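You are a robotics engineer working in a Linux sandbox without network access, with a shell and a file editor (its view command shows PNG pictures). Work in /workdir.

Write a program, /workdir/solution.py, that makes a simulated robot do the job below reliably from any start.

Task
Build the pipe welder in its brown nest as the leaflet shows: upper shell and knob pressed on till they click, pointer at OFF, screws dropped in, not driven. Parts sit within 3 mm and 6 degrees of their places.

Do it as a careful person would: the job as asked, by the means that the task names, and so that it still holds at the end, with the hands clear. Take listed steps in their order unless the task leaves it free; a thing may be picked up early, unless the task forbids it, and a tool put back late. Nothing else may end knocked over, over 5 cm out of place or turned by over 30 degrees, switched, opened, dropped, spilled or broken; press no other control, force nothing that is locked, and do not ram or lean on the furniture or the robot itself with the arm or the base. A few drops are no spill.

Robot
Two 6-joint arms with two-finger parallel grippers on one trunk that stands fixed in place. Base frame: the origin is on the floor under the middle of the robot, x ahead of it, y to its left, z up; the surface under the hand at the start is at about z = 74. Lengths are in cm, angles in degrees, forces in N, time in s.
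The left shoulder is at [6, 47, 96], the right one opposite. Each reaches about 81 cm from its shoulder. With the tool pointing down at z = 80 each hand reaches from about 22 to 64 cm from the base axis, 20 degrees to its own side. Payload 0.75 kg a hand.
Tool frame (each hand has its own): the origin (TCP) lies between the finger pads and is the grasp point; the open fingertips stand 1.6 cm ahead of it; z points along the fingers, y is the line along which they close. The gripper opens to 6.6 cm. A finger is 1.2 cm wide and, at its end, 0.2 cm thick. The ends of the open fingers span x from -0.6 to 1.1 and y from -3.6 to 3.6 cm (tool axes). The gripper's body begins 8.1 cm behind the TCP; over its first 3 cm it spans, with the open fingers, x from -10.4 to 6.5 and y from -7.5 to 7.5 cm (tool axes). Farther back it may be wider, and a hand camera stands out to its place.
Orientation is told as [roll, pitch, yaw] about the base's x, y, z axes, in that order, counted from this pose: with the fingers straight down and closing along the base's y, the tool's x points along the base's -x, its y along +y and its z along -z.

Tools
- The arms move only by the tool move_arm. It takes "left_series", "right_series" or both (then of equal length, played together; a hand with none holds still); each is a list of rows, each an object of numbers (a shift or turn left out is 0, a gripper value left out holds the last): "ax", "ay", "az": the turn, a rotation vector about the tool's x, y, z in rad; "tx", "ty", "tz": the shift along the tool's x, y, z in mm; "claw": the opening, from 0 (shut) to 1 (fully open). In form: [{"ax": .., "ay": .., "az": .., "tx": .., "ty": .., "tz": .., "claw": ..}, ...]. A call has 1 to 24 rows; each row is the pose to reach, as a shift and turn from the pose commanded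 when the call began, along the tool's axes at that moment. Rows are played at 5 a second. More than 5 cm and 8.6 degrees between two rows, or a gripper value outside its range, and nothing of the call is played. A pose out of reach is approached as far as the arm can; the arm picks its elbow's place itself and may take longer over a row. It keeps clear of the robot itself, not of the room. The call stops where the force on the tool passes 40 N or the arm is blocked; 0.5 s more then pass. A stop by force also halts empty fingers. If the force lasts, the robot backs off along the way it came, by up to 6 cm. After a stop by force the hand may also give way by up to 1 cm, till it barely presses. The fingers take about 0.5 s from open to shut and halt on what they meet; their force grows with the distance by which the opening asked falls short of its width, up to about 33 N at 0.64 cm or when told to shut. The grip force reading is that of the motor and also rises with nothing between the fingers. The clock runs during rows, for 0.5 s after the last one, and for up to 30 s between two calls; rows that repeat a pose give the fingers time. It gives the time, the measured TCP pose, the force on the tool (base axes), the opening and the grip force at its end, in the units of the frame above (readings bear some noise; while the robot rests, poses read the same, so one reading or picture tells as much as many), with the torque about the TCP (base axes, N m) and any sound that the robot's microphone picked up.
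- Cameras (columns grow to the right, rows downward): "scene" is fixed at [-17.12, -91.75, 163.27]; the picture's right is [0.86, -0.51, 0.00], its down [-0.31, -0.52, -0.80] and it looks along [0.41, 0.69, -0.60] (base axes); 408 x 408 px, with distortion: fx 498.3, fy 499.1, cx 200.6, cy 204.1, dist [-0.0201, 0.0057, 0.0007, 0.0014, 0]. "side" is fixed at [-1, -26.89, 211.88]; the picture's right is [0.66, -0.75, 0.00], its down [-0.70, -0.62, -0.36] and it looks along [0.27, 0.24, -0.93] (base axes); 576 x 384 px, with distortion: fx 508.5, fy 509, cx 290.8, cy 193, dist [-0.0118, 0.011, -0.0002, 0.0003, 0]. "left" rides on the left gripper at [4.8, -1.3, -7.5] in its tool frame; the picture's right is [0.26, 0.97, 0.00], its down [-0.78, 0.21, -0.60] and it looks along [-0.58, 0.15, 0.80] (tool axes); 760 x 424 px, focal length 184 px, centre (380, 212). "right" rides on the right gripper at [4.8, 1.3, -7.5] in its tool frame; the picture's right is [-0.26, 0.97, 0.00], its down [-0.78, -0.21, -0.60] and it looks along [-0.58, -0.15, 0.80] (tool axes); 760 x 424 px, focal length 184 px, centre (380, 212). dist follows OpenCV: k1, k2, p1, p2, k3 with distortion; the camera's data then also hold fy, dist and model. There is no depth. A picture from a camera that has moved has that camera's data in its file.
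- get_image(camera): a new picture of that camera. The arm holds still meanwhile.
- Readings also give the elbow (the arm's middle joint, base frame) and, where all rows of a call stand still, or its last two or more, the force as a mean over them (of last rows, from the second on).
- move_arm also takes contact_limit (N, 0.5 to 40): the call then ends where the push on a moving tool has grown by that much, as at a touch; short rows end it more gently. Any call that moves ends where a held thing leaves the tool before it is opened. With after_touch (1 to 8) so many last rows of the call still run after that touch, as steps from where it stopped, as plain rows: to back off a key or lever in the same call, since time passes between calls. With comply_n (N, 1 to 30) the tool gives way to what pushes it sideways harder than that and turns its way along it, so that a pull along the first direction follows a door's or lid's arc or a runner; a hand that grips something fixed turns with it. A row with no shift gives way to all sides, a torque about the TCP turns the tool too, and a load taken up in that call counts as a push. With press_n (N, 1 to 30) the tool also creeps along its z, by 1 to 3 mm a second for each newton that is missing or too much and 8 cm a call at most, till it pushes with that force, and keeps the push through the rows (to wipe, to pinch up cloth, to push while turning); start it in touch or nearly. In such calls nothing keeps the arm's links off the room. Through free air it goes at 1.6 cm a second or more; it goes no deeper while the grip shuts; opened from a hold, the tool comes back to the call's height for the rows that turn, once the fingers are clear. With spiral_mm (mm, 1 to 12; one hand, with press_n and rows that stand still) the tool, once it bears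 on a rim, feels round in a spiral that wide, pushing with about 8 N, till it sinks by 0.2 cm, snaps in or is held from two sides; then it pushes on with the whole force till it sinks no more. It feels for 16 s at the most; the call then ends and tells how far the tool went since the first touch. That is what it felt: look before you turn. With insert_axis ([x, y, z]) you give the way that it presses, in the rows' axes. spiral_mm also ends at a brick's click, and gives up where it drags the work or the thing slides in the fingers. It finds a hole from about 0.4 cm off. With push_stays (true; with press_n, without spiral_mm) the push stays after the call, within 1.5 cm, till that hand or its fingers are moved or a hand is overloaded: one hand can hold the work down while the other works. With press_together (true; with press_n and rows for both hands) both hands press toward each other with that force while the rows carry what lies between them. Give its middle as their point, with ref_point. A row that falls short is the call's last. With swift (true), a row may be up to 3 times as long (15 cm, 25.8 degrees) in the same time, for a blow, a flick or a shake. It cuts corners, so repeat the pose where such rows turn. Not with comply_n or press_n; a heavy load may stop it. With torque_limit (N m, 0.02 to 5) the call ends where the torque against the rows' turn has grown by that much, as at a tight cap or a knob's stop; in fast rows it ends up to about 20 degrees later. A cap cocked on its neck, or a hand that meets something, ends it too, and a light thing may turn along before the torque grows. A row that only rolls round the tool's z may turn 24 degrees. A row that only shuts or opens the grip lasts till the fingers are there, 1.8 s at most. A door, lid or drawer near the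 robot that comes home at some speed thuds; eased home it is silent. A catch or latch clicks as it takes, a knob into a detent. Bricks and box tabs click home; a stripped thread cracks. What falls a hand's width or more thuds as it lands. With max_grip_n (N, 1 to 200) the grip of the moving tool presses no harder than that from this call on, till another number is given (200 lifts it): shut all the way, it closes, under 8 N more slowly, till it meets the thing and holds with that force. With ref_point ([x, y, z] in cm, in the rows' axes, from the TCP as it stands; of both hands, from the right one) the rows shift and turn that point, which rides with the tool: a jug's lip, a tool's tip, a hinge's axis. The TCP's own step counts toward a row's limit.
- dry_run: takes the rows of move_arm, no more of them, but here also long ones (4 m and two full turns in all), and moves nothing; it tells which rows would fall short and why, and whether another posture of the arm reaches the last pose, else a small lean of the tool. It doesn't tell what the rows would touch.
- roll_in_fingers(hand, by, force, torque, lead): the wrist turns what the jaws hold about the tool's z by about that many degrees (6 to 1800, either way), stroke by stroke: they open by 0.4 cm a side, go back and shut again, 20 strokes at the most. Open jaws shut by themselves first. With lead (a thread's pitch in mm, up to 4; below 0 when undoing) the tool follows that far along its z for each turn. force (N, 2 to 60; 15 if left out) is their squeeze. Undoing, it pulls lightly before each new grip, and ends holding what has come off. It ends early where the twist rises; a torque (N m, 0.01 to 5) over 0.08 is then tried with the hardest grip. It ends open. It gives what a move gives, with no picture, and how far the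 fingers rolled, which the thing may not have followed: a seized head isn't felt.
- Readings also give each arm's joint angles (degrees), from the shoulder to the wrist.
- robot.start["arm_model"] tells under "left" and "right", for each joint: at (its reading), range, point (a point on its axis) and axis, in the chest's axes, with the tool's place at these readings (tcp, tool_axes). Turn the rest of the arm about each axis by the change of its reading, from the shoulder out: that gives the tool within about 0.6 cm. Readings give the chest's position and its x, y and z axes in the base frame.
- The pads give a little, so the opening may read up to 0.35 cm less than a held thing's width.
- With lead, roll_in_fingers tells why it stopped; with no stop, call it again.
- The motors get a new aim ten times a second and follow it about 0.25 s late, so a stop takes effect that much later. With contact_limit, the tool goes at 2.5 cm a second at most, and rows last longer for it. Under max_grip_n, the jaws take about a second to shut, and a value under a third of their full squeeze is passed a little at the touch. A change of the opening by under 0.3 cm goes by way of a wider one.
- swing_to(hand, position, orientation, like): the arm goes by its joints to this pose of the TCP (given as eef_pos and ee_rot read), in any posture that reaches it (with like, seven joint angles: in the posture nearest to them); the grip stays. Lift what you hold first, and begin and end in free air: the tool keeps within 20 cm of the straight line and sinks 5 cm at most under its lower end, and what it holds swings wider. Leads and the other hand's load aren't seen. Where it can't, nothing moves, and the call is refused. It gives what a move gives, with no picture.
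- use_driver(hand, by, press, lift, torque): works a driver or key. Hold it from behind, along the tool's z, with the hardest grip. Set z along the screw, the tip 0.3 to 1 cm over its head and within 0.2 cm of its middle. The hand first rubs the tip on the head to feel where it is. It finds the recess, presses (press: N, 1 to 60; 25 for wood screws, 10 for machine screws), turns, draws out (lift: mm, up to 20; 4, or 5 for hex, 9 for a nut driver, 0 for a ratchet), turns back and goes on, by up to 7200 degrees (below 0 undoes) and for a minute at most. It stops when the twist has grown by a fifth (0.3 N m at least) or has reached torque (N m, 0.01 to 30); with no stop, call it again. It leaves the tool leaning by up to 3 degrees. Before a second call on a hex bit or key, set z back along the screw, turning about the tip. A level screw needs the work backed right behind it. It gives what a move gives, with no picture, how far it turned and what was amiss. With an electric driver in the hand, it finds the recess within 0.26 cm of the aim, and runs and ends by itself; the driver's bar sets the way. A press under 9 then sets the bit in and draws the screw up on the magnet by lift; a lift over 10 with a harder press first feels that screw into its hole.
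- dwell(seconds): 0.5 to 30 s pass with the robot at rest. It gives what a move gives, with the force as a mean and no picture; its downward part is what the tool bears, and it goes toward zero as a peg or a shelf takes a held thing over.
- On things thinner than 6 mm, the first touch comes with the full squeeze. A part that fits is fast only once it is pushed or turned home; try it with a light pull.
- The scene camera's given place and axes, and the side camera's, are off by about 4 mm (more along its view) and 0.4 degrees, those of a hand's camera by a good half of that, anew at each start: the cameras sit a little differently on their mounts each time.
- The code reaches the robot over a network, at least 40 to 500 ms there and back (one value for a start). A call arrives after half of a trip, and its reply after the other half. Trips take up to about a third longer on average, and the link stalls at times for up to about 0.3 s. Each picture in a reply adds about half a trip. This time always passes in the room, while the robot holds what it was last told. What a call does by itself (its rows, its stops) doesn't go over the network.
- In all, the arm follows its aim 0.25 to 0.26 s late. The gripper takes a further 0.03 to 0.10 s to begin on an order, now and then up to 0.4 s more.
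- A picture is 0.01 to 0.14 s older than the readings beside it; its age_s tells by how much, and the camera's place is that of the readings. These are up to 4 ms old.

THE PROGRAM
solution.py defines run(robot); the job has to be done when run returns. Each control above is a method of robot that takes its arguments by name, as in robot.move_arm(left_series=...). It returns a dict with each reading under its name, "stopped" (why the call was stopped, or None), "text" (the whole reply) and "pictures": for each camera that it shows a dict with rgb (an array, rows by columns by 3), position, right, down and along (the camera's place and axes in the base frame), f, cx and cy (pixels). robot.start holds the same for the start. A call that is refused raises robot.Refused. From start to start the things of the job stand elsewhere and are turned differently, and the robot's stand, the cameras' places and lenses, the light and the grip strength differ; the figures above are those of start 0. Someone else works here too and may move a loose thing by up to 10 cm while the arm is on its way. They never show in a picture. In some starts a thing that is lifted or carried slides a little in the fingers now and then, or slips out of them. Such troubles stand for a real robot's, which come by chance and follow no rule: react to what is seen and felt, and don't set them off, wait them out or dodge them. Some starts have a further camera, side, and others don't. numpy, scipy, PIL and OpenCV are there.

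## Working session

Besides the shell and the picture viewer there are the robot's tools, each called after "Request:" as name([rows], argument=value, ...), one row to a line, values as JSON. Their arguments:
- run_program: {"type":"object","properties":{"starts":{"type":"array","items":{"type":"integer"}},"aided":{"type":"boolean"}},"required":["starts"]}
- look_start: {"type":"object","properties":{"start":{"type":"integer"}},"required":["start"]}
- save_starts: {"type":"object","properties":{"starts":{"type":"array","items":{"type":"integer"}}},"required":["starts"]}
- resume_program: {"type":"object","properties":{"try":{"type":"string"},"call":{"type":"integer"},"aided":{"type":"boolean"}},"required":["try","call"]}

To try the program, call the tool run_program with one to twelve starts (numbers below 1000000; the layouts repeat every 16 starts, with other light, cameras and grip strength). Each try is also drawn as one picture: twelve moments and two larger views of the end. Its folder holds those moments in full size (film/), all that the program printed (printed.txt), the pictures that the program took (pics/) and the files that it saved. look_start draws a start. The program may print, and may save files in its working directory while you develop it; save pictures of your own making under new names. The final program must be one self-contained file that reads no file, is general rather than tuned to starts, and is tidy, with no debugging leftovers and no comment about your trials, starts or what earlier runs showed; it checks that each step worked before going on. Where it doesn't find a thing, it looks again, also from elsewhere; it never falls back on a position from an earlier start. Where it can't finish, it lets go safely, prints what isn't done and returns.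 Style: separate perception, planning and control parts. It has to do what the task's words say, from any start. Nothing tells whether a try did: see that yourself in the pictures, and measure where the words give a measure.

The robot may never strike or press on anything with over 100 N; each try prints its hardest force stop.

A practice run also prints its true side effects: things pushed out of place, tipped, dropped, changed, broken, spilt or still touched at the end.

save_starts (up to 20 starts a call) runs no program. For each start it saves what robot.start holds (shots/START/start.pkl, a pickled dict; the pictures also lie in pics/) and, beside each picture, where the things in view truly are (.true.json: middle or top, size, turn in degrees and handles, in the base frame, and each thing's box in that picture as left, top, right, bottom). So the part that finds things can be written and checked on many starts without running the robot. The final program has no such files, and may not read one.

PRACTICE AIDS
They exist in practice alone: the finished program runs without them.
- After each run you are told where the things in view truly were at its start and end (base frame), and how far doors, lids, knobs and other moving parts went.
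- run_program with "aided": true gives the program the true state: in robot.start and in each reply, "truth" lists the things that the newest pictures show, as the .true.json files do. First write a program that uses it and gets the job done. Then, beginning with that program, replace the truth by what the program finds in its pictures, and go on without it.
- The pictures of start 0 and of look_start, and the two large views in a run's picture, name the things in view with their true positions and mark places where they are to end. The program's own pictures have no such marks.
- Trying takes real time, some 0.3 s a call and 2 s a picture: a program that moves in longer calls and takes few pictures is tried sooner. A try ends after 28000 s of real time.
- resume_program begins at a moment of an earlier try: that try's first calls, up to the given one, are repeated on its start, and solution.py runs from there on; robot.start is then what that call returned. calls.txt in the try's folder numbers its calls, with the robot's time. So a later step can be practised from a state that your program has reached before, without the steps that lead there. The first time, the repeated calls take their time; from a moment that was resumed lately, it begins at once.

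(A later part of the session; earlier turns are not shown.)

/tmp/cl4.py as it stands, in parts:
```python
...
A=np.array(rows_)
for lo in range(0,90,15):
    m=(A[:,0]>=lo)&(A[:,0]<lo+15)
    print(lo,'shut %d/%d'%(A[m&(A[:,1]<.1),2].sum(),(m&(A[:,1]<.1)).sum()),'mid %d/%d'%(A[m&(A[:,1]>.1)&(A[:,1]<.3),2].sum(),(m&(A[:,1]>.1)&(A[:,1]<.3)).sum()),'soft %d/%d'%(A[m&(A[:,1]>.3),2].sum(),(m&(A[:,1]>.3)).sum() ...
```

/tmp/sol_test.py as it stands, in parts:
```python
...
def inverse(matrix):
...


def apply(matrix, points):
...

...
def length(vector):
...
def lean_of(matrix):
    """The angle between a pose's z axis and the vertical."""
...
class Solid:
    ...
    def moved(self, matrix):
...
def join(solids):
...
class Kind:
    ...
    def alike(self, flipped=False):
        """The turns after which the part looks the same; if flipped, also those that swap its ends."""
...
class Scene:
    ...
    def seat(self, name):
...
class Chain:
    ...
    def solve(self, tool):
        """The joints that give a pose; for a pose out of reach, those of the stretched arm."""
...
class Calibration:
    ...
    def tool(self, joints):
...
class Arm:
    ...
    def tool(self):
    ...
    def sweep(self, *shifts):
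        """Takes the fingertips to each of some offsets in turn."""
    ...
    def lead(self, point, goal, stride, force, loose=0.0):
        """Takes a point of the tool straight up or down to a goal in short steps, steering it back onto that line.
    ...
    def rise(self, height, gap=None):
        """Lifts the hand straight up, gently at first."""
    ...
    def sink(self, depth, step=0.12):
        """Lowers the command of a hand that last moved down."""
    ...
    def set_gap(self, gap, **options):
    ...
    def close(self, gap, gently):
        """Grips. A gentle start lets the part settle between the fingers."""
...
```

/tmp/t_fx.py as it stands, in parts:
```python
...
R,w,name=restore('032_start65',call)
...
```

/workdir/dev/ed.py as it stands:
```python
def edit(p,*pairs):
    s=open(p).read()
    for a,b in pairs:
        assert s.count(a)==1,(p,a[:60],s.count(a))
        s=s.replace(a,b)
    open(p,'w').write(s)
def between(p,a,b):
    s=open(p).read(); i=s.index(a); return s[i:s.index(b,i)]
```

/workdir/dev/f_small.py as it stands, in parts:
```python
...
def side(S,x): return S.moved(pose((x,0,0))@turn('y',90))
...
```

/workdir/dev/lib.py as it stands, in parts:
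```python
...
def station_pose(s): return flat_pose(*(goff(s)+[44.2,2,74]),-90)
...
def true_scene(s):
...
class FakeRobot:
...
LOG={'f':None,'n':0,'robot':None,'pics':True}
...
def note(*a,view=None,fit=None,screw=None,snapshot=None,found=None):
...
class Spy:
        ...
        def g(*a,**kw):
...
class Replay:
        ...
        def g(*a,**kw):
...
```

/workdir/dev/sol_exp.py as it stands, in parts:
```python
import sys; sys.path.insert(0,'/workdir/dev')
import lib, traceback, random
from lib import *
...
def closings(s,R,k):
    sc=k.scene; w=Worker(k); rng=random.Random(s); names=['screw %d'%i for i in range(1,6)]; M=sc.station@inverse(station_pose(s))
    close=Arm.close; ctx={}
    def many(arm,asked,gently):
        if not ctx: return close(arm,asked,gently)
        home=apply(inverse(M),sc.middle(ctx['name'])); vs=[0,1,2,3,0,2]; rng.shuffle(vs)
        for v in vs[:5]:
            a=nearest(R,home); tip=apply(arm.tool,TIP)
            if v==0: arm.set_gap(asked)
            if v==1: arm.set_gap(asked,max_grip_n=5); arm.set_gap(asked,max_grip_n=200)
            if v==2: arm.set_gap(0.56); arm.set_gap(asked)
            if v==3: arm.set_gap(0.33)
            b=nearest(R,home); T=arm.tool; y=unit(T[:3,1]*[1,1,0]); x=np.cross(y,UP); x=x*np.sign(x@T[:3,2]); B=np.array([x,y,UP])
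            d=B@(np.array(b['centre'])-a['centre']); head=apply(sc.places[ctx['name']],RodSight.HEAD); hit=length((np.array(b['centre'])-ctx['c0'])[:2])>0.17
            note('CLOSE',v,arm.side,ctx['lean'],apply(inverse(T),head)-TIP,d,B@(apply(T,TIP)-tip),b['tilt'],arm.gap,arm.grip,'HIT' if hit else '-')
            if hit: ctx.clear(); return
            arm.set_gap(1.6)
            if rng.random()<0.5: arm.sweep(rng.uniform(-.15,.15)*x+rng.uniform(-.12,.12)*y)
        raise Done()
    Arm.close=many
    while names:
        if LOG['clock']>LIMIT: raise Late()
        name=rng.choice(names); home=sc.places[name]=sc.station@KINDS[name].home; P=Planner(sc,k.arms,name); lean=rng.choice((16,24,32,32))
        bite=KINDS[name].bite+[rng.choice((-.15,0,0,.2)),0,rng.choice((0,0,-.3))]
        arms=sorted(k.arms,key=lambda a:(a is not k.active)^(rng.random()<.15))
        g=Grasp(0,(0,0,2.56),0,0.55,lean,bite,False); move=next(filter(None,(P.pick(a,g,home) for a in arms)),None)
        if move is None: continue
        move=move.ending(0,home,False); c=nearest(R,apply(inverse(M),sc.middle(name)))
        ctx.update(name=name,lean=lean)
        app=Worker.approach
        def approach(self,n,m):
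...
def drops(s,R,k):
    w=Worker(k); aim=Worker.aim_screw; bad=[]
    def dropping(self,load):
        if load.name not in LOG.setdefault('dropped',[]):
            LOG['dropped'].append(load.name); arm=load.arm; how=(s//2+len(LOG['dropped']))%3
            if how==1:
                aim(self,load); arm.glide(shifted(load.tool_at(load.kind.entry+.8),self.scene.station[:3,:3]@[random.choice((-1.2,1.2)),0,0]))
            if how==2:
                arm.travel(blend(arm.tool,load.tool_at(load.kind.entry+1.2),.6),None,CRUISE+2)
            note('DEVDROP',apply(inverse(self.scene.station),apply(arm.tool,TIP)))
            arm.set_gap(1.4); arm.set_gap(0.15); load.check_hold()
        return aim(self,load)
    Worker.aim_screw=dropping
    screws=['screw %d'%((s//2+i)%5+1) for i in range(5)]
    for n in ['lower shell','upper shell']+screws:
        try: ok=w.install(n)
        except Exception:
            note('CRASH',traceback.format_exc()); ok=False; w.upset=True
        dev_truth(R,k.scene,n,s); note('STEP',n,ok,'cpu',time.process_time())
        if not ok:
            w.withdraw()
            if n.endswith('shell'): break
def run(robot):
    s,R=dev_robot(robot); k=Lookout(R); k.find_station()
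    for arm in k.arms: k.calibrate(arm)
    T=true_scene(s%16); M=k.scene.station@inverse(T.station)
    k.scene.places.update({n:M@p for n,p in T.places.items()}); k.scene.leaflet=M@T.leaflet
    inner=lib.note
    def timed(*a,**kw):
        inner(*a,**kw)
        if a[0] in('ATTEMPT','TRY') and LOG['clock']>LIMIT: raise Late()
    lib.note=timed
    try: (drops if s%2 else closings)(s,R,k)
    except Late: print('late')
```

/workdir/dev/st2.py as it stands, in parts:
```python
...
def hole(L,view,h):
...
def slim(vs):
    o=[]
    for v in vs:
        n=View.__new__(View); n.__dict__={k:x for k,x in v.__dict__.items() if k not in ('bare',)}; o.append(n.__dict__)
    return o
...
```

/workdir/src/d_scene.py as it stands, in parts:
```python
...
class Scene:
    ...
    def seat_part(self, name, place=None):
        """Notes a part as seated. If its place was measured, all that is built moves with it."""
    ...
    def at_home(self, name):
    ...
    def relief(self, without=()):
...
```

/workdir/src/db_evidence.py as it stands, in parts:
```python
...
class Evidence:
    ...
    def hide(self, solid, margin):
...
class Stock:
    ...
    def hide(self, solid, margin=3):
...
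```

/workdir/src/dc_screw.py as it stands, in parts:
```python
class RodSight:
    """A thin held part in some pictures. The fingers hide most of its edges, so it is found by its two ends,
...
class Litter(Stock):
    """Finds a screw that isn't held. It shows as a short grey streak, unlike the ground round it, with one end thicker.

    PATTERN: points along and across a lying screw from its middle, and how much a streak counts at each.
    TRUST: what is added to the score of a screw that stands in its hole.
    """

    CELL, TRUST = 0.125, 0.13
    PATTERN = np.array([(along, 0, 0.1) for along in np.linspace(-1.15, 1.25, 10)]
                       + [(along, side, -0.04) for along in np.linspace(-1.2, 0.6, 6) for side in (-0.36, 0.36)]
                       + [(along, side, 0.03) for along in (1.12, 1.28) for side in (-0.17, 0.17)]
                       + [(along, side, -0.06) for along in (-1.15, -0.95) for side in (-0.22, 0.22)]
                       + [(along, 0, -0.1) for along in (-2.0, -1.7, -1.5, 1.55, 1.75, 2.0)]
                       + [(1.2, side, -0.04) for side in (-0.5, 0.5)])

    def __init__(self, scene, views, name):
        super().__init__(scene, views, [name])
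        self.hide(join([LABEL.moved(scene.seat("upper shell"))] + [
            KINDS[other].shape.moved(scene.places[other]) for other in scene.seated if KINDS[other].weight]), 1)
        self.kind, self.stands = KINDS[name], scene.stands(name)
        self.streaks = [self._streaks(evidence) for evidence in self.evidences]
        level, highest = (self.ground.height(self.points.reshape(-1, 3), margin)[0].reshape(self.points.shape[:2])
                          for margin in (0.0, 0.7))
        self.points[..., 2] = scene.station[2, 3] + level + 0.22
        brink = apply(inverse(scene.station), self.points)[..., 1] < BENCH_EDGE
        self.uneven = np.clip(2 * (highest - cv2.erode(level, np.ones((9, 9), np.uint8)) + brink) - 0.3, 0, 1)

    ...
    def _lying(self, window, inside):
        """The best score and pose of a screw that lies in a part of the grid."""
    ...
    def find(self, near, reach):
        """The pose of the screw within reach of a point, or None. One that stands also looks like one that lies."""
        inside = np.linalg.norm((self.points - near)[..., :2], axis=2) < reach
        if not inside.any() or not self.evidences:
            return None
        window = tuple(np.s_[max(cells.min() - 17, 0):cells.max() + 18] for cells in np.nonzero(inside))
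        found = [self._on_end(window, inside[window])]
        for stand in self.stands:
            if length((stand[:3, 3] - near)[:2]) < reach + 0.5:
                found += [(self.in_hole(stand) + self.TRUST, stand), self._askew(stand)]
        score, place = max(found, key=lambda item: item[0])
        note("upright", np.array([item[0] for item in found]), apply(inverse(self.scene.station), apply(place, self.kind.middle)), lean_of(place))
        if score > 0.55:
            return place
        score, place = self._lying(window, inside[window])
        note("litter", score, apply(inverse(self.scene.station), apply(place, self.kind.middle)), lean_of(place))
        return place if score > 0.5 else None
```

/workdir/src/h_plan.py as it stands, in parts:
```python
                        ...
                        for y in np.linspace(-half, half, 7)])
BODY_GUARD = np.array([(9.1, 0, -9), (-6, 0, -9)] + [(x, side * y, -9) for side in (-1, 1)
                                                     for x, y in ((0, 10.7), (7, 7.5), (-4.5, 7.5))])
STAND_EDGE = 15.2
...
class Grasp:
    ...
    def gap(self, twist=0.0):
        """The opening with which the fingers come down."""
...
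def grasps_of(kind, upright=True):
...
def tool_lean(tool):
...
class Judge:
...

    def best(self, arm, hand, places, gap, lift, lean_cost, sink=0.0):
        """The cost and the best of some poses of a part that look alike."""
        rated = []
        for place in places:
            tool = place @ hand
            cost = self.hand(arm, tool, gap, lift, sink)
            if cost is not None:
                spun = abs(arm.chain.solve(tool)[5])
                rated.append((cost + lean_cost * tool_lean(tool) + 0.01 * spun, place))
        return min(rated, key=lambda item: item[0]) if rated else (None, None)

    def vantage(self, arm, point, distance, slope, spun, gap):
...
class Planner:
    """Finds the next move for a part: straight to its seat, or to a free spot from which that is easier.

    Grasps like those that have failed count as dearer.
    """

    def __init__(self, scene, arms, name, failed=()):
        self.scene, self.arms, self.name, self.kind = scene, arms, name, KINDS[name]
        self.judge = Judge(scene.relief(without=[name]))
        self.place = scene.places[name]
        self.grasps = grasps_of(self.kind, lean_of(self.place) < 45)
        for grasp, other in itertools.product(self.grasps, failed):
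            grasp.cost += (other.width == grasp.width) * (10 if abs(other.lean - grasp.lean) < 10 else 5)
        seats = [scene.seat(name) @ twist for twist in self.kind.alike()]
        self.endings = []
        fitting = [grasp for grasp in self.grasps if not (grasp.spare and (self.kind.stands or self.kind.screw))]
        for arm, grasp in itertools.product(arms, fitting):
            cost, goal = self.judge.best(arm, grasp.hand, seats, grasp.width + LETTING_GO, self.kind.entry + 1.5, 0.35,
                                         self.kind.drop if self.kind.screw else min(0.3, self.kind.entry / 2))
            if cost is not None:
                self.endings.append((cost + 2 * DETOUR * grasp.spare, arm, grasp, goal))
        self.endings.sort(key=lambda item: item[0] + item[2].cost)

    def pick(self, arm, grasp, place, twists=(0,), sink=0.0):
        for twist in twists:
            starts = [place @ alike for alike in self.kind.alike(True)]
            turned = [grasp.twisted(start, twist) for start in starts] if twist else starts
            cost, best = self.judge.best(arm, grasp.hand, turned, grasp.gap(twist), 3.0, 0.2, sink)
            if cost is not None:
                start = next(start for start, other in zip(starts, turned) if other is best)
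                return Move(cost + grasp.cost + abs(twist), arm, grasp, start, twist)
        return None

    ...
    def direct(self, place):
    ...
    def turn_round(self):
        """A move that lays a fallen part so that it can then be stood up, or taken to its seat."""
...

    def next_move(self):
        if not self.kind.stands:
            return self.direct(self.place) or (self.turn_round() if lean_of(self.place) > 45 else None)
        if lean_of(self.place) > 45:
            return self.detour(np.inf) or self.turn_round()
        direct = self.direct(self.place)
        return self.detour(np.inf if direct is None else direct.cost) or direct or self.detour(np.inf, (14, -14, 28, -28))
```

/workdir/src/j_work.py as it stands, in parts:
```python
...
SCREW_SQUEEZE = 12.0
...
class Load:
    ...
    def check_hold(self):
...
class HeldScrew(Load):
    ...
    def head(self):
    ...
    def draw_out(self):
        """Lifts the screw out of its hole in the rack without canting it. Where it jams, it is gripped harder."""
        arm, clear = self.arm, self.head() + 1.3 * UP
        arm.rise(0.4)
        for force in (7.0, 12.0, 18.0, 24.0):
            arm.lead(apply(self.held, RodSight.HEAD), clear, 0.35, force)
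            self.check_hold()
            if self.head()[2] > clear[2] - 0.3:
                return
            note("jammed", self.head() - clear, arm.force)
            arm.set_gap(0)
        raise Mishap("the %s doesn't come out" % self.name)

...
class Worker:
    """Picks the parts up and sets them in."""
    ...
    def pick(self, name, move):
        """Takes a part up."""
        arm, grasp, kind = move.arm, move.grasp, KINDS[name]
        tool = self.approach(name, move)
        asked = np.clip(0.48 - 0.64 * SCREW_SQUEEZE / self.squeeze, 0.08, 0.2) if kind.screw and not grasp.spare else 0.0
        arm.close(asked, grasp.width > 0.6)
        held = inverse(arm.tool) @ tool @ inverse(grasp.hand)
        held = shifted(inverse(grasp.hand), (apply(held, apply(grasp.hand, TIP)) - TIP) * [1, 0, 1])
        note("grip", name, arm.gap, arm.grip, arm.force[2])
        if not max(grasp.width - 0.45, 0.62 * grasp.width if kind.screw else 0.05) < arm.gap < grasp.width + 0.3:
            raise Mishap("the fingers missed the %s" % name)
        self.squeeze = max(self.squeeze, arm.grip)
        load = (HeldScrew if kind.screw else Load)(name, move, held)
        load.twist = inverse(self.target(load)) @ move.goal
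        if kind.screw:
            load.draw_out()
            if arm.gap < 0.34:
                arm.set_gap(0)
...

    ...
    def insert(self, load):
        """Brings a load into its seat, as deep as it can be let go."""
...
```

```bash
cd /workdir; cat > /tmp/e1.py <<'E'
import sys; sys.path.insert(0,'/workdir/dev')
from ed import edit
edit('src/h_plan.py',
("BODY_GUARD = np.array([(9.1, 0, -9), (-6, 0, -9)] + [(x, side * y, -9) for side in (-1, 1)\n                                                     for x, y in ((0, 10.7), (7, 7.5), (-4.5, 7.5))])",
 "BODY_GUARD = np.array([(9.1, 0, -9), (-6, 0, -9), (0, 0, -20)]\n                      + [(x, side * y, -9) for side in (-1, 1) for x, y in ((0, 10.7), (7, 7.5), (-4.5, 7.5))])"),
("""    def pick(self, arm, grasp, place, twists=(0,), sink=0.0):
        for twist in twists:
            starts = [place @ alike for alike in self.kind.alike(True)]
""","""    def pick(self, arm, grasp, place, twists=(0,), sink=0.0):
        \"\"\"The best way to take the part with a grasp. In the rack the fingers close along the row of screws, as
        a slanting grip can squeeze one into a corner of its hole.
        \"\"\"
        starts, station = [place @ alike for alike in self.kind.alike(True)], self.scene.station
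        if self.kind.screw and self.scene.in_rack(place):
            starts = [start for start in starts if abs((start @ grasp.hand)[:3, 1] @ station[:3, 0]) > 0.93]
        for twist in twists:
"""))
edit('src/dc_screw.py',
("""        score, place = max(found, key=lambda item: item[0])
        note("upright", np.array([item[0] for item in found]), apply(inverse(self.scene.station), apply(place, self.kind.middle)), lean_of(place))
        if score > 0.55:
            return place
        score, place = self._lying(window, inside[window])
        note("litter", score, apply(inverse(self.scene.station), apply(place, self.kind.middle)), lean_of(place))
        return place if score > 0.5 else None
""","""        score, place = max(found, key=lambda item: item[0])
        note("upright", np.array([item[0] for item in found]), apply(inverse(self.scene.station), apply(place, self.kind.middle)), lean_of(place))
        if score > 0.55:
            return place
        found += [(found[0][0] + self.ON_END, found[0][1]), self._lying(window, inside[window])]
        score, place = max(found, key=lambda item: item[0])
        note("litter", found[-1][0], score, apply(inverse(self.scene.station), apply(place, self.kind.middle)), lean_of(place))
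        return place if score > 0.5 else None
"""),
("""    TRUST: what is added to the score of a screw that stands in its hole.
""","""    TRUST, ON_END: what is added to the score of a screw that stands in its hole, or on open ground.
"""),
("CELL, TRUST = 0.125, 0.13","CELL, TRUST, ON_END = 0.125, 0.13, 0.16"))
edit('src/j_work.py',
("""        \"\"\"Lifts the screw out of its hole in the rack without canting it. Where it jams, it is gripped harder.\"\"\"
        arm, clear = self.arm, self.head() + 1.3 * UP
        arm.rise(0.4)
        for force in (7.0, 12.0, 18.0, 24.0):
            arm.lead(apply(self.held, RodSight.HEAD), clear, 0.35, force)
            self.check_hold()
            if self.head()[2] > clear[2] - 0.3:
                return
            note("jammed", self.head() - clear, arm.force)
            arm.set_gap(0)
""","""        \"\"\"Lifts the screw out of its hole in the rack without canting it. Where it jams, it is worked to and fro.\"\"\"
        arm, clear = self.arm, self.head() + 1.3 * UP
        arm.rise(0.4)
        for sway in (0, 0.8, -1.2, 1.5, -1.5):
            if sway:
                arm.sink(0.3)
                arm.sweep(*[sway * share * arm.tool[:3, 1] * [1, 1, 0] for share in (0.3, 0.6, 1, 1, 1, 1, 1, 1, 0.5, 0)])
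            arm.lead(apply(self.held, RodSight.HEAD), clear, 0.35, 7.0)
            self.check_hold()
            if self.head()[2] > clear[2] - 0.3:
                return
            note("jammed", sway, self.head() - clear, arm.force)
"""),
("""        asked = np.clip(0.48 - 0.64 * SCREW_SQUEEZE / self.squeeze, 0.08, 0.2) if kind.screw and not grasp.spare else 0.0
        arm.close(asked, grasp.width > 0.6)
""","""        by_head = kind.screw and not grasp.spare
        arm.close(np.clip(0.48 - 0.64 * SCREW_SQUEEZE / self.squeeze, 0.15, 0.2) if by_head else 0.0, grasp.width > 0.6)
"""),
("0.62 * grasp.width if kind.screw else 0.05)","0.62 * grasp.width if by_head else 0.05)"))
E
python /tmp/e1.py; sed -n 55,130p src/d_scene.py
```

```text
    for step in range(3):
        points, centre = apply(place, kind.skin), apply(place, kind.middle)
        below, own = ground.height(points, 0.0)
        if np.ptp(below) < 0.1 and step == 0:
            return shifted(place, (below - own).max() * UP)
        near = below - own > (below - own).max() - 1.2
        levers = (points[near] - centre - bias)[:, :2]
        limit = 0.1 if kind.big else 0.22
        lift, *slope = linprog([1, 0, 0], -np.c_[np.ones(len(levers)), levers], (own - below)[near],
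                               bounds=[(None, None), (-limit, limit), (-limit, limit)]).x
        pivot = centre + bias
        place = pose(pivot + lift * UP, spin([slope[1], -slope[0], 0])) @ pose(-pivot) @ place
        if length(slope) < 0.03:
            break
    return place


class Scene:
    """Where the station and the parts are, as far as that is known."""

    def __init__(self, station):
        self.station = station
        self.leaflet = station @ flat_pose(-2, 18, 0)
        self.places = {name: station @ kind.home for name, kind in KINDS.items() if kind.home is not None}
        self.seated = []

    def shell(self):
        return self.places["lower shell"] if "lower shell" in self.seated else self.station @ SHELL_IN_NEST

    def seat(self, name):
        return (self.station @ SHELL_IN_NEST if name == "lower shell" else self.shell()) @ KINDS[name].seat

    def seat_part(self, name, place=None):
        """Notes a part as seated. If its place was measured, all that is built moves with it."""
        self.places[name] = self.seat(name)
        self.seated += [] if name in self.seated else [name]
        if place is not None:
            self.places.update({other: place @ inverse(KINDS[name].seat) @ KINDS[other].seat for other in self.seated})

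    def loose(self):
        """The parts that lie about, or whose places aren't known."""
        return [name for name, kind in KINDS.items() if name not in self.seated and not self.at_home(name)]

    def at_home(self, name):
        home = KINDS[name].home
        return home is not None and name in self.places and length((self.station @ home - self.places[name])[:3, 3]) < 0.6

    def in_seat(self, name):
        """Whether a part sits in its seat. One with a catch rests a little high until it is pressed."""
        kind = KINDS[name]
        aside, lift, turned = kind.offset(self.places[name], self.seat(name))
        return aside < 0.28 and lift < (0.45 if kind.buttons else 0.28) and turned < (6 if kind.big else 9)

    def over_seat(self, name):
        """Whether a part has gone part of the way into its seat."""
        aside, lift, turned = KINDS[name].offset(self.places[name], self.seat(name))
        return aside < 0.45 and lift < 1.6 and turned < (13 if KINDS[name].big else 22)

    def stands(self, name):
        """The poses in which something holds a part: its seat, and its holder if it has one."""
        return [self.seat(name)] + ([] if KINDS[name].home is None else [self.station @ KINDS[name].home])

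    def middle(self, name):
        return apply(self.places[name], KINDS[name].middle)

    def solids(self, without=(), near=None, radius=12.0):
        return [KINDS[name].shape.moved(place) for name, place in self.places.items() if name not in without
                and (near is None or length(self.middle(name) - near) < radius + KINDS[name].radius)]

    def backdrop(self, without=(), near=None, radius=6.0):
        """What may stand before or behind a part."""
        return join([(BENCH_TOP + STATION).moved(self.station)] + self.solids(without, near, radius))

    def relief(self, without=()):
        return Relief(self.station, [STATION.moved(self.station), LEAFLET_ROOM.moved(self.leaflet)]
                      + self.solids(without))
```

```bash
cd /workdir; cat > /tmp/e2.py <<'E'
import sys; sys.path.insert(0,'/workdir/dev')
from ed import edit
edit('src/h_plan.py',
("""        \"\"\"The best way to take the part with a grasp. In the rack the fingers close along the row of screws, as
        a slanting grip can squeeze one into a corner of its hole.
        \"\"\"
        starts, station = [place @ alike for alike in self.kind.alike(True)], self.scene.station
        if self.kind.screw and self.scene.in_rack(place):
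            starts = [start for start in starts if abs((start @ grasp.hand)[:3, 1] @ station[:3, 0]) > 0.93]
        for twist in twists:
""","""        starts = [place @ alike for alike in self.kind.alike(True)]
        if self.square:
            starts = [start for start in starts if abs((start @ grasp.hand)[:3, 1] @ self.scene.station[:3, 0]) > 0.93]
        for twist in twists:
"""),
("""    Grasps like those that have failed count as dearer.
""","""    Grasps like those that have failed count as dearer. square: whether the fingers have to close along the rack,
    as a slanting grip can squeeze a screw into a corner of its hole.
"""),
("""        self.grasps = grasps_of(self.kind, lean_of(self.place) < 45)
""","""        self.grasps = grasps_of(self.kind, lean_of(self.place) < 45)
        self.square = self.kind.screw and lean_of(self.place) < 20 and scene.at_home(name, 2.0)
"""),
("""    def next_move(self):
        if not self.kind.stands:
            return self.direct(self.place) or (self.turn_round() if lean_of(self.place) > 45 else None)
""","""    def next_move(self):
        if not self.kind.stands:
            direct, self.square = self.direct(self.place), False
            return direct or (self.turn_round() if lean_of(self.place) > 45 else self.direct(self.place))
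"""))
edit('src/d_scene.py',
("""    def at_home(self, name):
        home = KINDS[name].home
        return home is not None and name in self.places and length((self.station @ home - self.places[name])[:3, 3]) < 0.6
""","""    def at_home(self, name, slack=0.6):
        home = KINDS[name].home
        if home is None or name not in self.places:
            return False
        return length((self.station @ home - self.places[name])[:3, 3]) < slack
"""))
E
python /tmp/e2.py; cat > /tmp/t_sq.py <<'E'
import sys; sys.path.insert(0,'/workdir/dev')
from lib import *
for s in range(16):
    sc=true_scene(s); arms=[Arm(FakeRobot(s),h,[]) for h in('left','right')]
    for n in KINDS:
        if not KINDS[n].screw: sc.seat_part(n)
    out=[]
    for i in range(1,6):
        n='screw %d'%i; P=Planner(sc,arms,n); a=P.direct(P.place); P.square=False; b=P.direct(P.place)
        f=lambda m:'--' if m is None else '%s%d c%.0f a%.0f'%(m.arm.side[0],m.grasp.lean,m.cost,np.degrees(np.arccos(abs((m.start@m.grasp.hand)[:3,1]@sc.station[:3,0]))))
        hi=sum(1 for c,arm,g,goal in P.endings if g.lean in(46,52))
        out.append('%s (%s) %d'%(f(a),f(b),hi)); sc.seat_part(n)
    print(s,station_pose(s)[:2,3].round(0),' | '.join(out))
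E
python /tmp/t_sq.py
```

```text
0 [44.  2.] l24 c14 a15 (l24 c13 a30) 8 | l24 c16 a15 (l24 c13 a45) 8 | l32 c24 a15 (l32 c18 a45) 8 | r32 c27 a15 (r32 c18 a45) 8 | r24 c18 a15 (r24 c14 a45) 8
1 [39. -3.] l24 c14 a15 (l24 c13 a45) 8 | l24 c16 a15 (l24 c13 a45) 8 | r24 c14 a15 (r16 c11 a45) 8 | r16 c9 a15 (r16 c9 a45) 8 | r16 c9 a15 (r16 c9 a45) 6
2 [39. -3.] l24 c14 a15 (l24 c13 a45) 8 | l24 c16 a15 (l24 c13 a45) 8 | r24 c14 a15 (r16 c11 a45) 8 | r16 c9 a15 (r16 c9 a45) 8 | r16 c9 a15 (r16 c9 a45) 6
3 [39.  7.] l16 c9 a15 (l16 c9 a30) 8 | l16 c9 a15 (l16 c9 a45) 8 | l16 c9 a15 (l16 c9 a45) 8 | l16 c12 a15 (l16 c9 a45) 8 | l32 c18 a15 (l24 c13 a45) 8
4 [44. -3.] l32 c18 a15 (l32 c18 a45) 8 | l40 c33 a15 (l32 c20 a45) 8 | r32 c19 a15 (r32 c19 a45) 8 | r24 c14 a15 (r24 c14 a45) 8 | r16 c10 a15 (r16 c9 a30) 4
5 [44. -3.] l32 c18 a15 (l32 c18 a45) 8 | l40 c33 a15 (l32 c20 a45) 8 | r32 c19 a15 (r32 c19 a45) 8 | r24 c14 a15 (r24 c14 a45) 8 | r16 c10 a15 (r16 c9 a30) 4
6 [39. -3.] l24 c14 a15 (l24 c13 a45) 8 | l24 c16 a15 (l24 c13 a45) 8 | r24 c14 a15 (r16 c11 a45) 8 | r16 c9 a15 (r16 c9 a45) 8 | r16 c9 a15 (r16 c9 a45) 6
7 [44.  2.] l24 c14 a15 (l24 c13 a30) 8 | l24 c16 a15 (l24 c13 a45) 8 | l32 c24 a15 (l32 c18 a45) 8 | r32 c27 a15 (r32 c18 a45) 8 | r24 c18 a15 (r24 c14 a45) 8
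8 [ 39. -13.] r16 c9 a15 (r16 c9 a45) 8 | r16 c9 a15 (r16 c9 a45) 8 | r16 c10 a15 (r16 c10 a30) 8 | r16 c10 a15 (r16 c9 a30) 8 | r16 c9 a15 (r16 c9 a30) 4
9 [34. -8.] r16 c9 a15 (r16 c9 a45) 8 | r16 c9 a15 (r16 c9 a45) 8 | r16 c10 a15 (r16 c10 a45) 8 | r16 c10 a15 (r16 c9 a45) 8 | r16 c10 a15 (r16 c9 a30) 4
10 [44.  2.] l24 c14 a15 (l24 c13 a30) 8 | l24 c16 a15 (l24 c13 a45) 8 | l32 c24 a15 (l32 c18 a45) 8 | r32 c27 a15 (r32 c18 a45) 8 | r24 c18 a15 (r24 c14 a45) 8
11 [39. -8.] r24 c15 a15 (r24 c14 a45) 8 | r16 c10 a15 (r16 c9 a45) 8 | r16 c10 a15 (r16 c10 a45) 8 | r16 c9 a15 (r16 c9 a30) 8 | r16 c9 a15 (r16 c9 a30) 4
12 [44. -8.] r40 c33 a15 (r32 c19 a45) 8 | r32 c19 a15 (r24 c16 a45) 8 | r24 c14 a15 (r16 c14 a30) 8 | r16 c9 a15 (r16 c9 a30) 8 | r16 c9 a15 (r16 c9 a30) 4
13 [39.  7.] l16 c9 a15 (l16 c9 a30) 8 | l16 c9 a15 (l16 c9 a45) 8 | l16 c9 a15 (l16 c9 a45) 8 | l16 c12 a15 (l16 c9 a45) 8 | l32 c18 a15 (l24 c13 a45) 8
14 [39. -3.] l24 c14 a15 (l24 c13 a45) 8 | l24 c16 a15 (l24 c13 a45) 8 | r24 c14 a15 (r16 c11 a45) 8 | r16 c9 a15 (r16 c9 a45) 8 | r16 c9 a15 (r16 c9 a45) 6
15 [44.  2.] l24 c14 a15 (l24 c13 a30) 8 | l24 c16 a15 (l24 c13 a45) 8 | l32 c24 a15 (l32 c18 a45) 8 | r32 c27 a15 (r32 c18 a45) 8 | r24 c18 a15 (r24 c14 a45) 8
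```

```bash
cd /workdir; sed -i 's/for lo in range(0,90,15):/for lo in range(0,70,5):/; s/A\[:,0\]<lo+15/A[:,0]<lo+5/' /tmp/cl4.py; python /tmp/cl4.py | tail -14; grep -h -E "PLAN screw|STEP screw|TRY screw" runs/032_start*/log.txt | awk '$3=="PLAN"{lean=$8;n=0} $3=="TRY"{n++} $3=="STEP"{c[lean]++; t[lean]+=n; if(n>3)b[lean]++} END{for(l in c) print l,c[l],t[l]/c[l],b[l]}'
```

```text
0 shut 0/9 mid 0/5 soft 0/3 natural 0
5 shut 0/0 mid 0/16 soft 0/2 natural 0
10 shut 1/5 mid 0/18 soft 0/3 natural 2
15 shut 1/1 mid 0/15 soft 0/3 natural 0
20 shut 0/0 mid 0/7 soft 0/0 natural 1
25 shut 1/1 mid 0/82 soft 0/9 natural 16
30 shut 0/14 mid 0/79 soft 0/14 natural 8
35 shut 1/1 mid 0/65 soft 0/9 natural 10
40 shut 0/31 mid 6/150 soft 1/25 natural 36
45 shut 1/46 mid 3/69 soft 0/10 natural 39
50 shut 0/0 mid 0/7 soft 0/0 natural 5
55 shut 0/0 mid 0/14 soft 0/3 natural 0
60 shut 0/0 mid 0/0 soft 0/0 natural 0
65 shut 0/0 mid 0/18 soft 0/4 natural 0
0 1 0 
16 29 2.10345 2
24 13 1.69231 
32 7 1.42857 
40 1 0 
46 2 0 
52 3 1.66667 1
90 4 0 
```

```bash
cd /workdir; sed -n 1,48p src/d_scene.py | grep -n "self\.[a-z_]* *[=,]" | head; cat > /tmp/e3.py <<'E'
import sys; sys.path.insert(0,'/workdir/dev')
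from ed import edit
edit('src/h_plan.py',
("""        starts = [place @ alike for alike in self.kind.alike(True)]
        if self.square:
            starts = [start for start in starts if abs((start @ grasp.hand)[:3, 1] @ self.scene.station[:3, 0]) > 0.93]
        for twist in twists:
""","""        starts = [place @ alike for alike in self.kind.alike(True)]
        for twist in twists:
"""),
("""    Grasps like those that have failed count as dearer. square: whether the fingers have to close along the rack,
    as a slanting grip can squeeze a screw into a corner of its hole.
""","""    Grasps like those that have failed count as dearer. So do those that close diagonally over the rack, as they can
    squeeze a screw into a corner of its hole.
"""),
("""        self.square = self.kind.screw and lean_of(self.place) < 20 and scene.at_home(name, 2.0)
""","""        self.diagonal_cost = 25 * (self.kind.screw and lean_of(self.place) < 20 and scene.at_home(name, 2.0))
"""),
("""            direct, self.square = self.direct(self.place), False
            return direct or (self.turn_round() if lean_of(self.place) > 45 else self.direct(self.place))
""","""            return self.direct(self.place) or (self.turn_round() if lean_of(self.place) > 45 else None)
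"""),
("turned, grasp.gap(twist), 3.0, 0.2, sink)","turned, grasp.gap(twist), 3.0, 0.2, sink, self.diagonal_cost)"),
("def best(self, arm, hand, places, gap, lift, lean_cost, sink=0.0):","def best(self, arm, hand, places, gap, lift, lean_cost, sink=0.0, diagonal_cost=0.0):"),
("""                spun = abs(arm.chain.solve(tool)[5])
                rated.append((cost + lean_cost * tool_lean(tool) + 0.01 * spun, place))
""","""                spun = abs(arm.chain.solve(tool)[5])
                diagonal = (2 * np.prod(tool[:3, 1] @ self.relief.station[:3, :2])) ** 8
                rated.append((cost + lean_cost * tool_lean(tool) + 0.01 * spun + diagonal_cost * diagonal, place))
"""))
E
python /tmp/e3.py; sed -n 1,48p src/d_scene.py
```

```text
11:        self.station, self.to_station = station, inverse(station)
13:        self.tops, self.colours = np.r_[0, solid.faces[..., 2].max(1).clip(0)], np.r_[[(0, 0, 0)], solid.colours]
14:        self.faces = np.zeros(self.SIZE[::-1], np.uint16)
17:            cv2.fillConvexPoly(self.faces, cells[face], int(face + 1), cv2.LINE_8, 3)
18:        self.heights = self.tops.astype(np.float32)[self.faces]
19:        self._grown = {}
26:            plane = np.c_[self.station[:3, :2] * self.CELL, apply(self.station, np.r_[self.CORNER, level]) - view.eye]
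27:            faces = cv2.warpPerspective(self.faces, lens @ view.camera[:3, :3].T @ plane, tuple(map(int, view.size)),
39:            self._grown[margin] = cv2.dilate(self.heights, disc)
40:        local = apply(self.to_station, points)


class Relief:
    """The height and the colour of everything on the bench, on a grid in the station's frame."""

    CELL = 0.1
    CORNER = np.array([-62.0, -32.0])
    SIZE = (1240, 760)

    def __init__(self, station, solids):
        self.station, self.to_station = station, inverse(station)
        solid = join(solids).moved(self.to_station)
        self.tops, self.colours = np.r_[0, solid.faces[..., 2].max(1).clip(0)], np.r_[[(0, 0, 0)], solid.colours]
        self.faces = np.zeros(self.SIZE[::-1], np.uint16)
        cells = np.rint((solid.faces[..., :2] - self.CORNER) / self.CELL * 8).astype(np.int32)
        for face in np.argsort(self.tops[1:]):
            cv2.fillConvexPoly(self.faces, cells[face], int(face + 1), cv2.LINE_8, 3)
        self.heights = self.tops.astype(np.float32)[self.faces]
        self._grown = {}

    def picture(self, view):
        """The colours that a view should show (black where they aren't known), and where it shows side walls."""
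        lens = np.array([[view.focal[0], 0, view.centre[0]], [0, view.focal[1], view.centre[1]], [0, 0, 1]])
        seen, levels = np.zeros(view.hidden.shape, np.uint16), np.zeros(view.hidden.shape, np.float32)
        for level in np.arange(0, min(self.tops.max(), 6.0), 0.2):
            plane = np.c_[self.station[:3, :2] * self.CELL, apply(self.station, np.r_[self.CORNER, level]) - view.eye]
            faces = cv2.warpPerspective(self.faces, lens @ view.camera[:3, :3].T @ plane, tuple(map(int, view.size)),
                                        flags=cv2.INTER_NEAREST)
            hit = (self.tops > level - 0.05)[faces]
            seen[hit], levels[hit] = faces[hit], level
        seen[view.rays(view.pixels())[..., 2] > -0.2] = 0
        return self.colours.astype(np.float32)[seen], self.tops[seen] > levels + 0.18

    def height(self, points, margin):
        """The greatest height within a margin round each point, and the points' own heights."""
        if margin not in self._grown:
            size = 2 * int(round(margin / self.CELL)) + 1
            disc = cv2.getStructuringElement(cv2.MORPH_ELLIPSE if margin < 1 else cv2.MORPH_RECT, (size, size))
            self._grown[margin] = cv2.dilate(self.heights, disc)
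        local = apply(self.to_station, points)
        cells = np.clip(np.rint((local[:, :2] - self.CORNER) / self.CELL).astype(int), 0, np.array(self.SIZE) - 1)
        return self._grown[margin][cells[:, 1], cells[:, 0]], local[:, 2]

    def room(self, points, margin):
        """How far some points could sink before one of them met something."""
        below, own = self.height(points, margin)
        return float((own - below).min())
```

```bash
cd /workdir; python /tmp/t_sq.py 2>&1 | head -3; cat > /tmp/e4.py <<'E'
import sys; sys.path.insert(0,'/workdir/dev')
from ed import edit
edit('dev/sol_exp.py',
("vs=[0,1,2,3,0,2]; rng.shuffle(vs)","vs=[0]*10"),
("for v in vs[:5]:","for v in vs:"),
("P=Planner(sc,k.arms,name); lean=rng.choice((16,24,32,32))","P=Planner(sc,k.arms,name); lean=rng.choice((16,24,32,32)); P.diagonal_cost*=-1 if s%3==0 else 1"),
("w=Worker(k); rng=random.Random(s)","w=Worker(k); w.squeeze=33; rng=random.Random(s)"),
("w=Worker(k); aim=","w=Worker(k); aim="),
("(drops if s%2 else closings)","(drops if s%3==2 else closings)"),
("how=(s//2+len(LOG['dropped']))%3","how=(s//3+len(LOG['dropped']))%3"),
("note('CLOSE',v,","note('CLOSE',round(np.degrees(np.arccos(abs(y@sc.station[:3,0])))),"),
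("    for n in ['lower shell','upper shell']+screws:","    k.scene.places.pop('heater unit_',None)\n    for n in ['lower shell','upper shell']+screws:"))
E
python /tmp/e4.py; sed -i 's/P.square=False/P.diagonal_cost=0/' /tmp/t_sq.py; python /tmp/t_sq.py | cut -c1-170; cd dev; timeout 250 python /tmp/t_fx.py 2>&1 | tail -5
```

```text
0 [44.  2.] l24 c14 a15 (l24 c14 a15) 8 | l24 c16 a15 (l24 c16 a15) 8 | l32 c24 a15 (l32 c24 a15) 8 | r32 c27 a30 (r32 c27 a30) 8 | r24 c18 a15 (r24 c18 a15) 8
1 [39. -3.] l24 c14 a15 (l24 c14 a15) 8 | l24 c16 a15 (l24 c16 a15) 8 | r24 c15 a15 (r24 c15 a15) 8 | r16 c9 a15 (r16 c9 a15) 8 | r16 c9 a15 (r16 c9 a15) 6
2 [39. -3.] l24 c14 a15 (l24 c14 a15) 8 | l24 c16 a15 (l24 c16 a15) 8 | r24 c15 a15 (r24 c15 a15) 8 | r16 c9 a15 (r16 c9 a15) 8 | r16 c9 a15 (r16 c9 a15) 6
0 [44.  2.] l24 c14 a15 (l24 c13 a30) 8 | l24 c16 a15 (l24 c13 a45) 8 | l32 c24 a15 (l32 c18 a45) 8 | r32 c27 a30 (r32 c18 a45) 8 | r24 c18 a15 (r24 c14 a45) 8
1 [39. -3.] l24 c14 a15 (l24 c13 a45) 8 | l24 c16 a15 (l24 c13 a45) 8 | r24 c15 a15 (r16 c11 a45) 8 | r16 c9 a15 (r16 c9 a45) 8 | r16 c9 a15 (r16 c9 a45) 6
2 [39. -3.] l24 c14 a15 (l24 c13 a45) 8 | l24 c16 a15 (l24 c13 a45) 8 | r24 c15 a15 (r16 c11 a45) 8 | r16 c9 a15 (r16 c9 a45) 8 | r16 c9 a15 (r16 c9 a45) 6
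3 [39.  7.] l16 c9 a15 (l16 c9 a30) 8 | l16 c9 a15 (l16 c9 a45) 8 | l16 c9 a15 (l16 c9 a45) 8 | l16 c12 a15 (l16 c9 a45) 8 | l32 c18 a75 (l24 c13 a45) 8
4 [44. -3.] l32 c18 a15 (l32 c18 a45) 8 | l32 c30 a30 (l32 c20 a45) 8 | r32 c19 a15 (r32 c19 a45) 8 | r24 c14 a15 (r24 c14 a45) 8 | r16 c10 a15 (r16 c9 a30) 4
5 [44. -3.] l32 c18 a15 (l32 c18 a45) 8 | l32 c30 a30 (l32 c20 a45) 8 | r32 c19 a15 (r32 c19 a45) 8 | r24 c14 a15 (r24 c14 a45) 8 | r16 c10 a15 (r16 c9 a30) 4
6 [39. -3.] l24 c14 a15 (l24 c13 a45) 8 | l24 c16 a15 (l24 c13 a45) 8 | r24 c15 a15 (r16 c11 a45) 8 | r16 c9 a15 (r16 c9 a45) 8 | r16 c9 a15 (r16 c9 a45) 6
7 [44.  2.] l24 c14 a15 (l24 c13 a30) 8 | l24 c16 a15 (l24 c13 a45) 8 | l32 c24 a15 (l32 c18 a45) 8 | r32 c27 a30 (r32 c18 a45) 8 | r24 c18 a15 (r24 c14 a45) 8
8 [ 39. -13.] r16 c9 a15 (r16 c9 a45) 8 | r16 c9 a15 (r16 c9 a45) 8 | r16 c10 a15 (r16 c10 a30) 8 | r16 c10 a15 (r16 c9 a30) 8 | r16 c10 a15 (r16 c9 a30) 4
9 [34. -8.] r16 c9 a75 (r16 c9 a45) 8 | r16 c9 a75 (r16 c9 a45) 8 | r16 c10 a15 (r16 c10 a45) 8 | r16 c10 a15 (r16 c9 a45) 8 | r16 c10 a15 (r16 c9 a30) 4
10 [44.  2.] l24 c14 a15 (l24 c13 a30) 8 | l24 c16 a15 (l24 c13 a45) 8 | l32 c24 a15 (l32 c18 a45) 8 | r32 c26 a30 (r32 c18 a45) 8 | r24 c18 a15 (r24 c14 a45) 8
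11 [39. -8.] r24 c15 a15 (r24 c14 a45) 8 | r16 c10 a15 (r16 c9 a45) 8 | r16 c10 a15 (r16 c10 a45) 8 | r16 c10 a15 (r16 c9 a30) 8 | r16 c9 a15 (r16 c9 a30) 4
12 [44. -8.] r32 c28 a30 (r32 c19 a45) 8 | r32 c19 a15 (r24 c16 a45) 8 | r24 c14 a15 (r16 c14 a30) 8 | r16 c9 a15 (r16 c9 a30) 8 | r16 c9 a15 (r16 c9 a30) 4
13 [39.  7.] l16 c9 a15 (l16 c9 a30) 8 | l16 c9 a15 (l16 c9 a45) 8 | l16 c9 a15 (l16 c9 a45) 8 | l16 c12 a15 (l16 c9 a45) 8 | l32 c18 a75 (l24 c13 a45) 8
14 [39. -3.] l24 c14 a15 (l24 c13 a45) 8 | l24 c16 a15 (l24 c13 a45) 8 | r24 c15 a15 (r16 c11 a45) 8 | r16 c9 a15 (r16 c9 a45) 8 | r16 c9 a15 (r16 c9 a45) 6
15 [44.  2.] l24 c14 a15 (l24 c13 a30) 8 | l24 c16 a15 (l24 c13 a45) 8 | l32 c24 a15 (l32 c18 a45) 8 | r32 c26 a30 (r32 c18 a45) 8 | r24 c18 a15 (r24 c14 a45) 8
732 c594 CLOSE 15 right 24 [-0.19 -0.05 -0.62] [0.00 0.00 0.00] [0.00 0.00 0.00] 0 0.45 12 - 
750 c594 CLOSE 15 right 24 [-0.30 -0.12 -0.61] [0.00 0.00 0.00] [0.00 0.00 0.00] 0 0.45 12 - 
768 c594 CLOSE 15 right 24 [-0.31 -0.07 -0.61] [0.00 0.00 0.00] [0.00 0.00 0.00] 0 0.45 12 - 
786 c594 CLOSE 15 right 24 [-0.31 -0.11 -0.61] [0.00 0.00 0.00] [0.00 0.00 0.00] 0 0.45 12 - 
late
```

```bash
cd /workdir; cat > /tmp/e5.py <<'E'
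import sys; sys.path.insert(0,'/workdir/dev')
from ed import edit
edit('src/h_plan.py',
("""                diagonal = (2 * np.prod(tool[:3, 1] @ self.relief.station[:3, :2])) ** 8
                rated.append((cost + lean_cost * tool_lean(tool) + 0.01 * spun + diagonal_cost * diagonal, place))
""","""                along, across = tool[:3, 1] @ self.relief.station[:3, :2]
                cost += diagonal_cost * ((2 * along * across) ** 8 + 0.2 * across ** 2)
                rated.append((cost + lean_cost * tool_lean(tool) + 0.01 * spun, place))
"""))
edit('src/dc_screw.py',("""        self.hide(join([LABEL.moved(scene.seat("upper shell"))] + [
            KINDS[other].shape.moved(scene.places[other]) for other in scene.seated if KINDS[other].weight]), 1)
""","""        self.hide(join([LABEL.moved(scene.seat("upper shell"))] + [
            KINDS[other].shape.moved(place) for other, place in scene.places.items() if KINDS[other].weight]), 1)
"""))
edit('dev/sol_exp.py',("    k.scene.places.pop('heater unit_',None)\n",""))
E
python /tmp/e5.py; python /tmp/t_sq.py | cut -c1-170 | sed -n '1p;4p;10p;13p'; rm -rf bak/src_034; cp -r src bak/src_034; sed "s#^import lib, traceback#import os; os.environ['SRC']='/workdir/bak/src_034'\nimport lib, traceback#" dev/sol_exp.py > solution.py; cd dev; timeout 280 python t_fake.py 562 2>&1 | tail -4
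```

```text
0 [44.  2.] l24 c14 a0 (l24 c13 a30) 8 | l24 c16 a15 (l24 c13 a45) 8 | l32 c24 a15 (l32 c18 a45) 8 | r32 c28 a15 (r32 c18 a45) 8 | r24 c19 a15 (r24 c14 a45) 8
3 [39.  7.] l16 c9 a0 (l16 c9 a30) 8 | l16 c9 a0 (l16 c9 a45) 8 | l16 c9 a0 (l16 c9 a45) 8 | l16 c13 a15 (l16 c9 a45) 8 | l32 c19 a15 (l24 c13 a45) 8
9 [34. -8.] r16 c10 a15 (r16 c9 a45) 8 | r16 c9 a0 (r16 c9 a45) 8 | r16 c10 a0 (r16 c10 a45) 8 | r16 c10 a0 (r16 c9 a45) 8 | r16 c10 a0 (r16 c9 a30) 4
12 [44. -8.] r32 c29 a30 (r32 c19 a45) 8 | r32 c19 a15 (r24 c16 a45) 8 | r24 c15 a15 (r16 c14 a30) 8 | r16 c9 a0 (r16 c9 a30) 8 | r16 c9 a0 (r16 c9 a30) 4
0 c562 look left 0.08 558 [0.0 0.0 0.0|0.0 0.0 0.0] 
0 c562 hole [0.00 -0.04] 0.01 0.45 (0.3 -2.3 -5.1 F2) 
0 c562 MISHAP the screw 1 doesn't go in 
False
```

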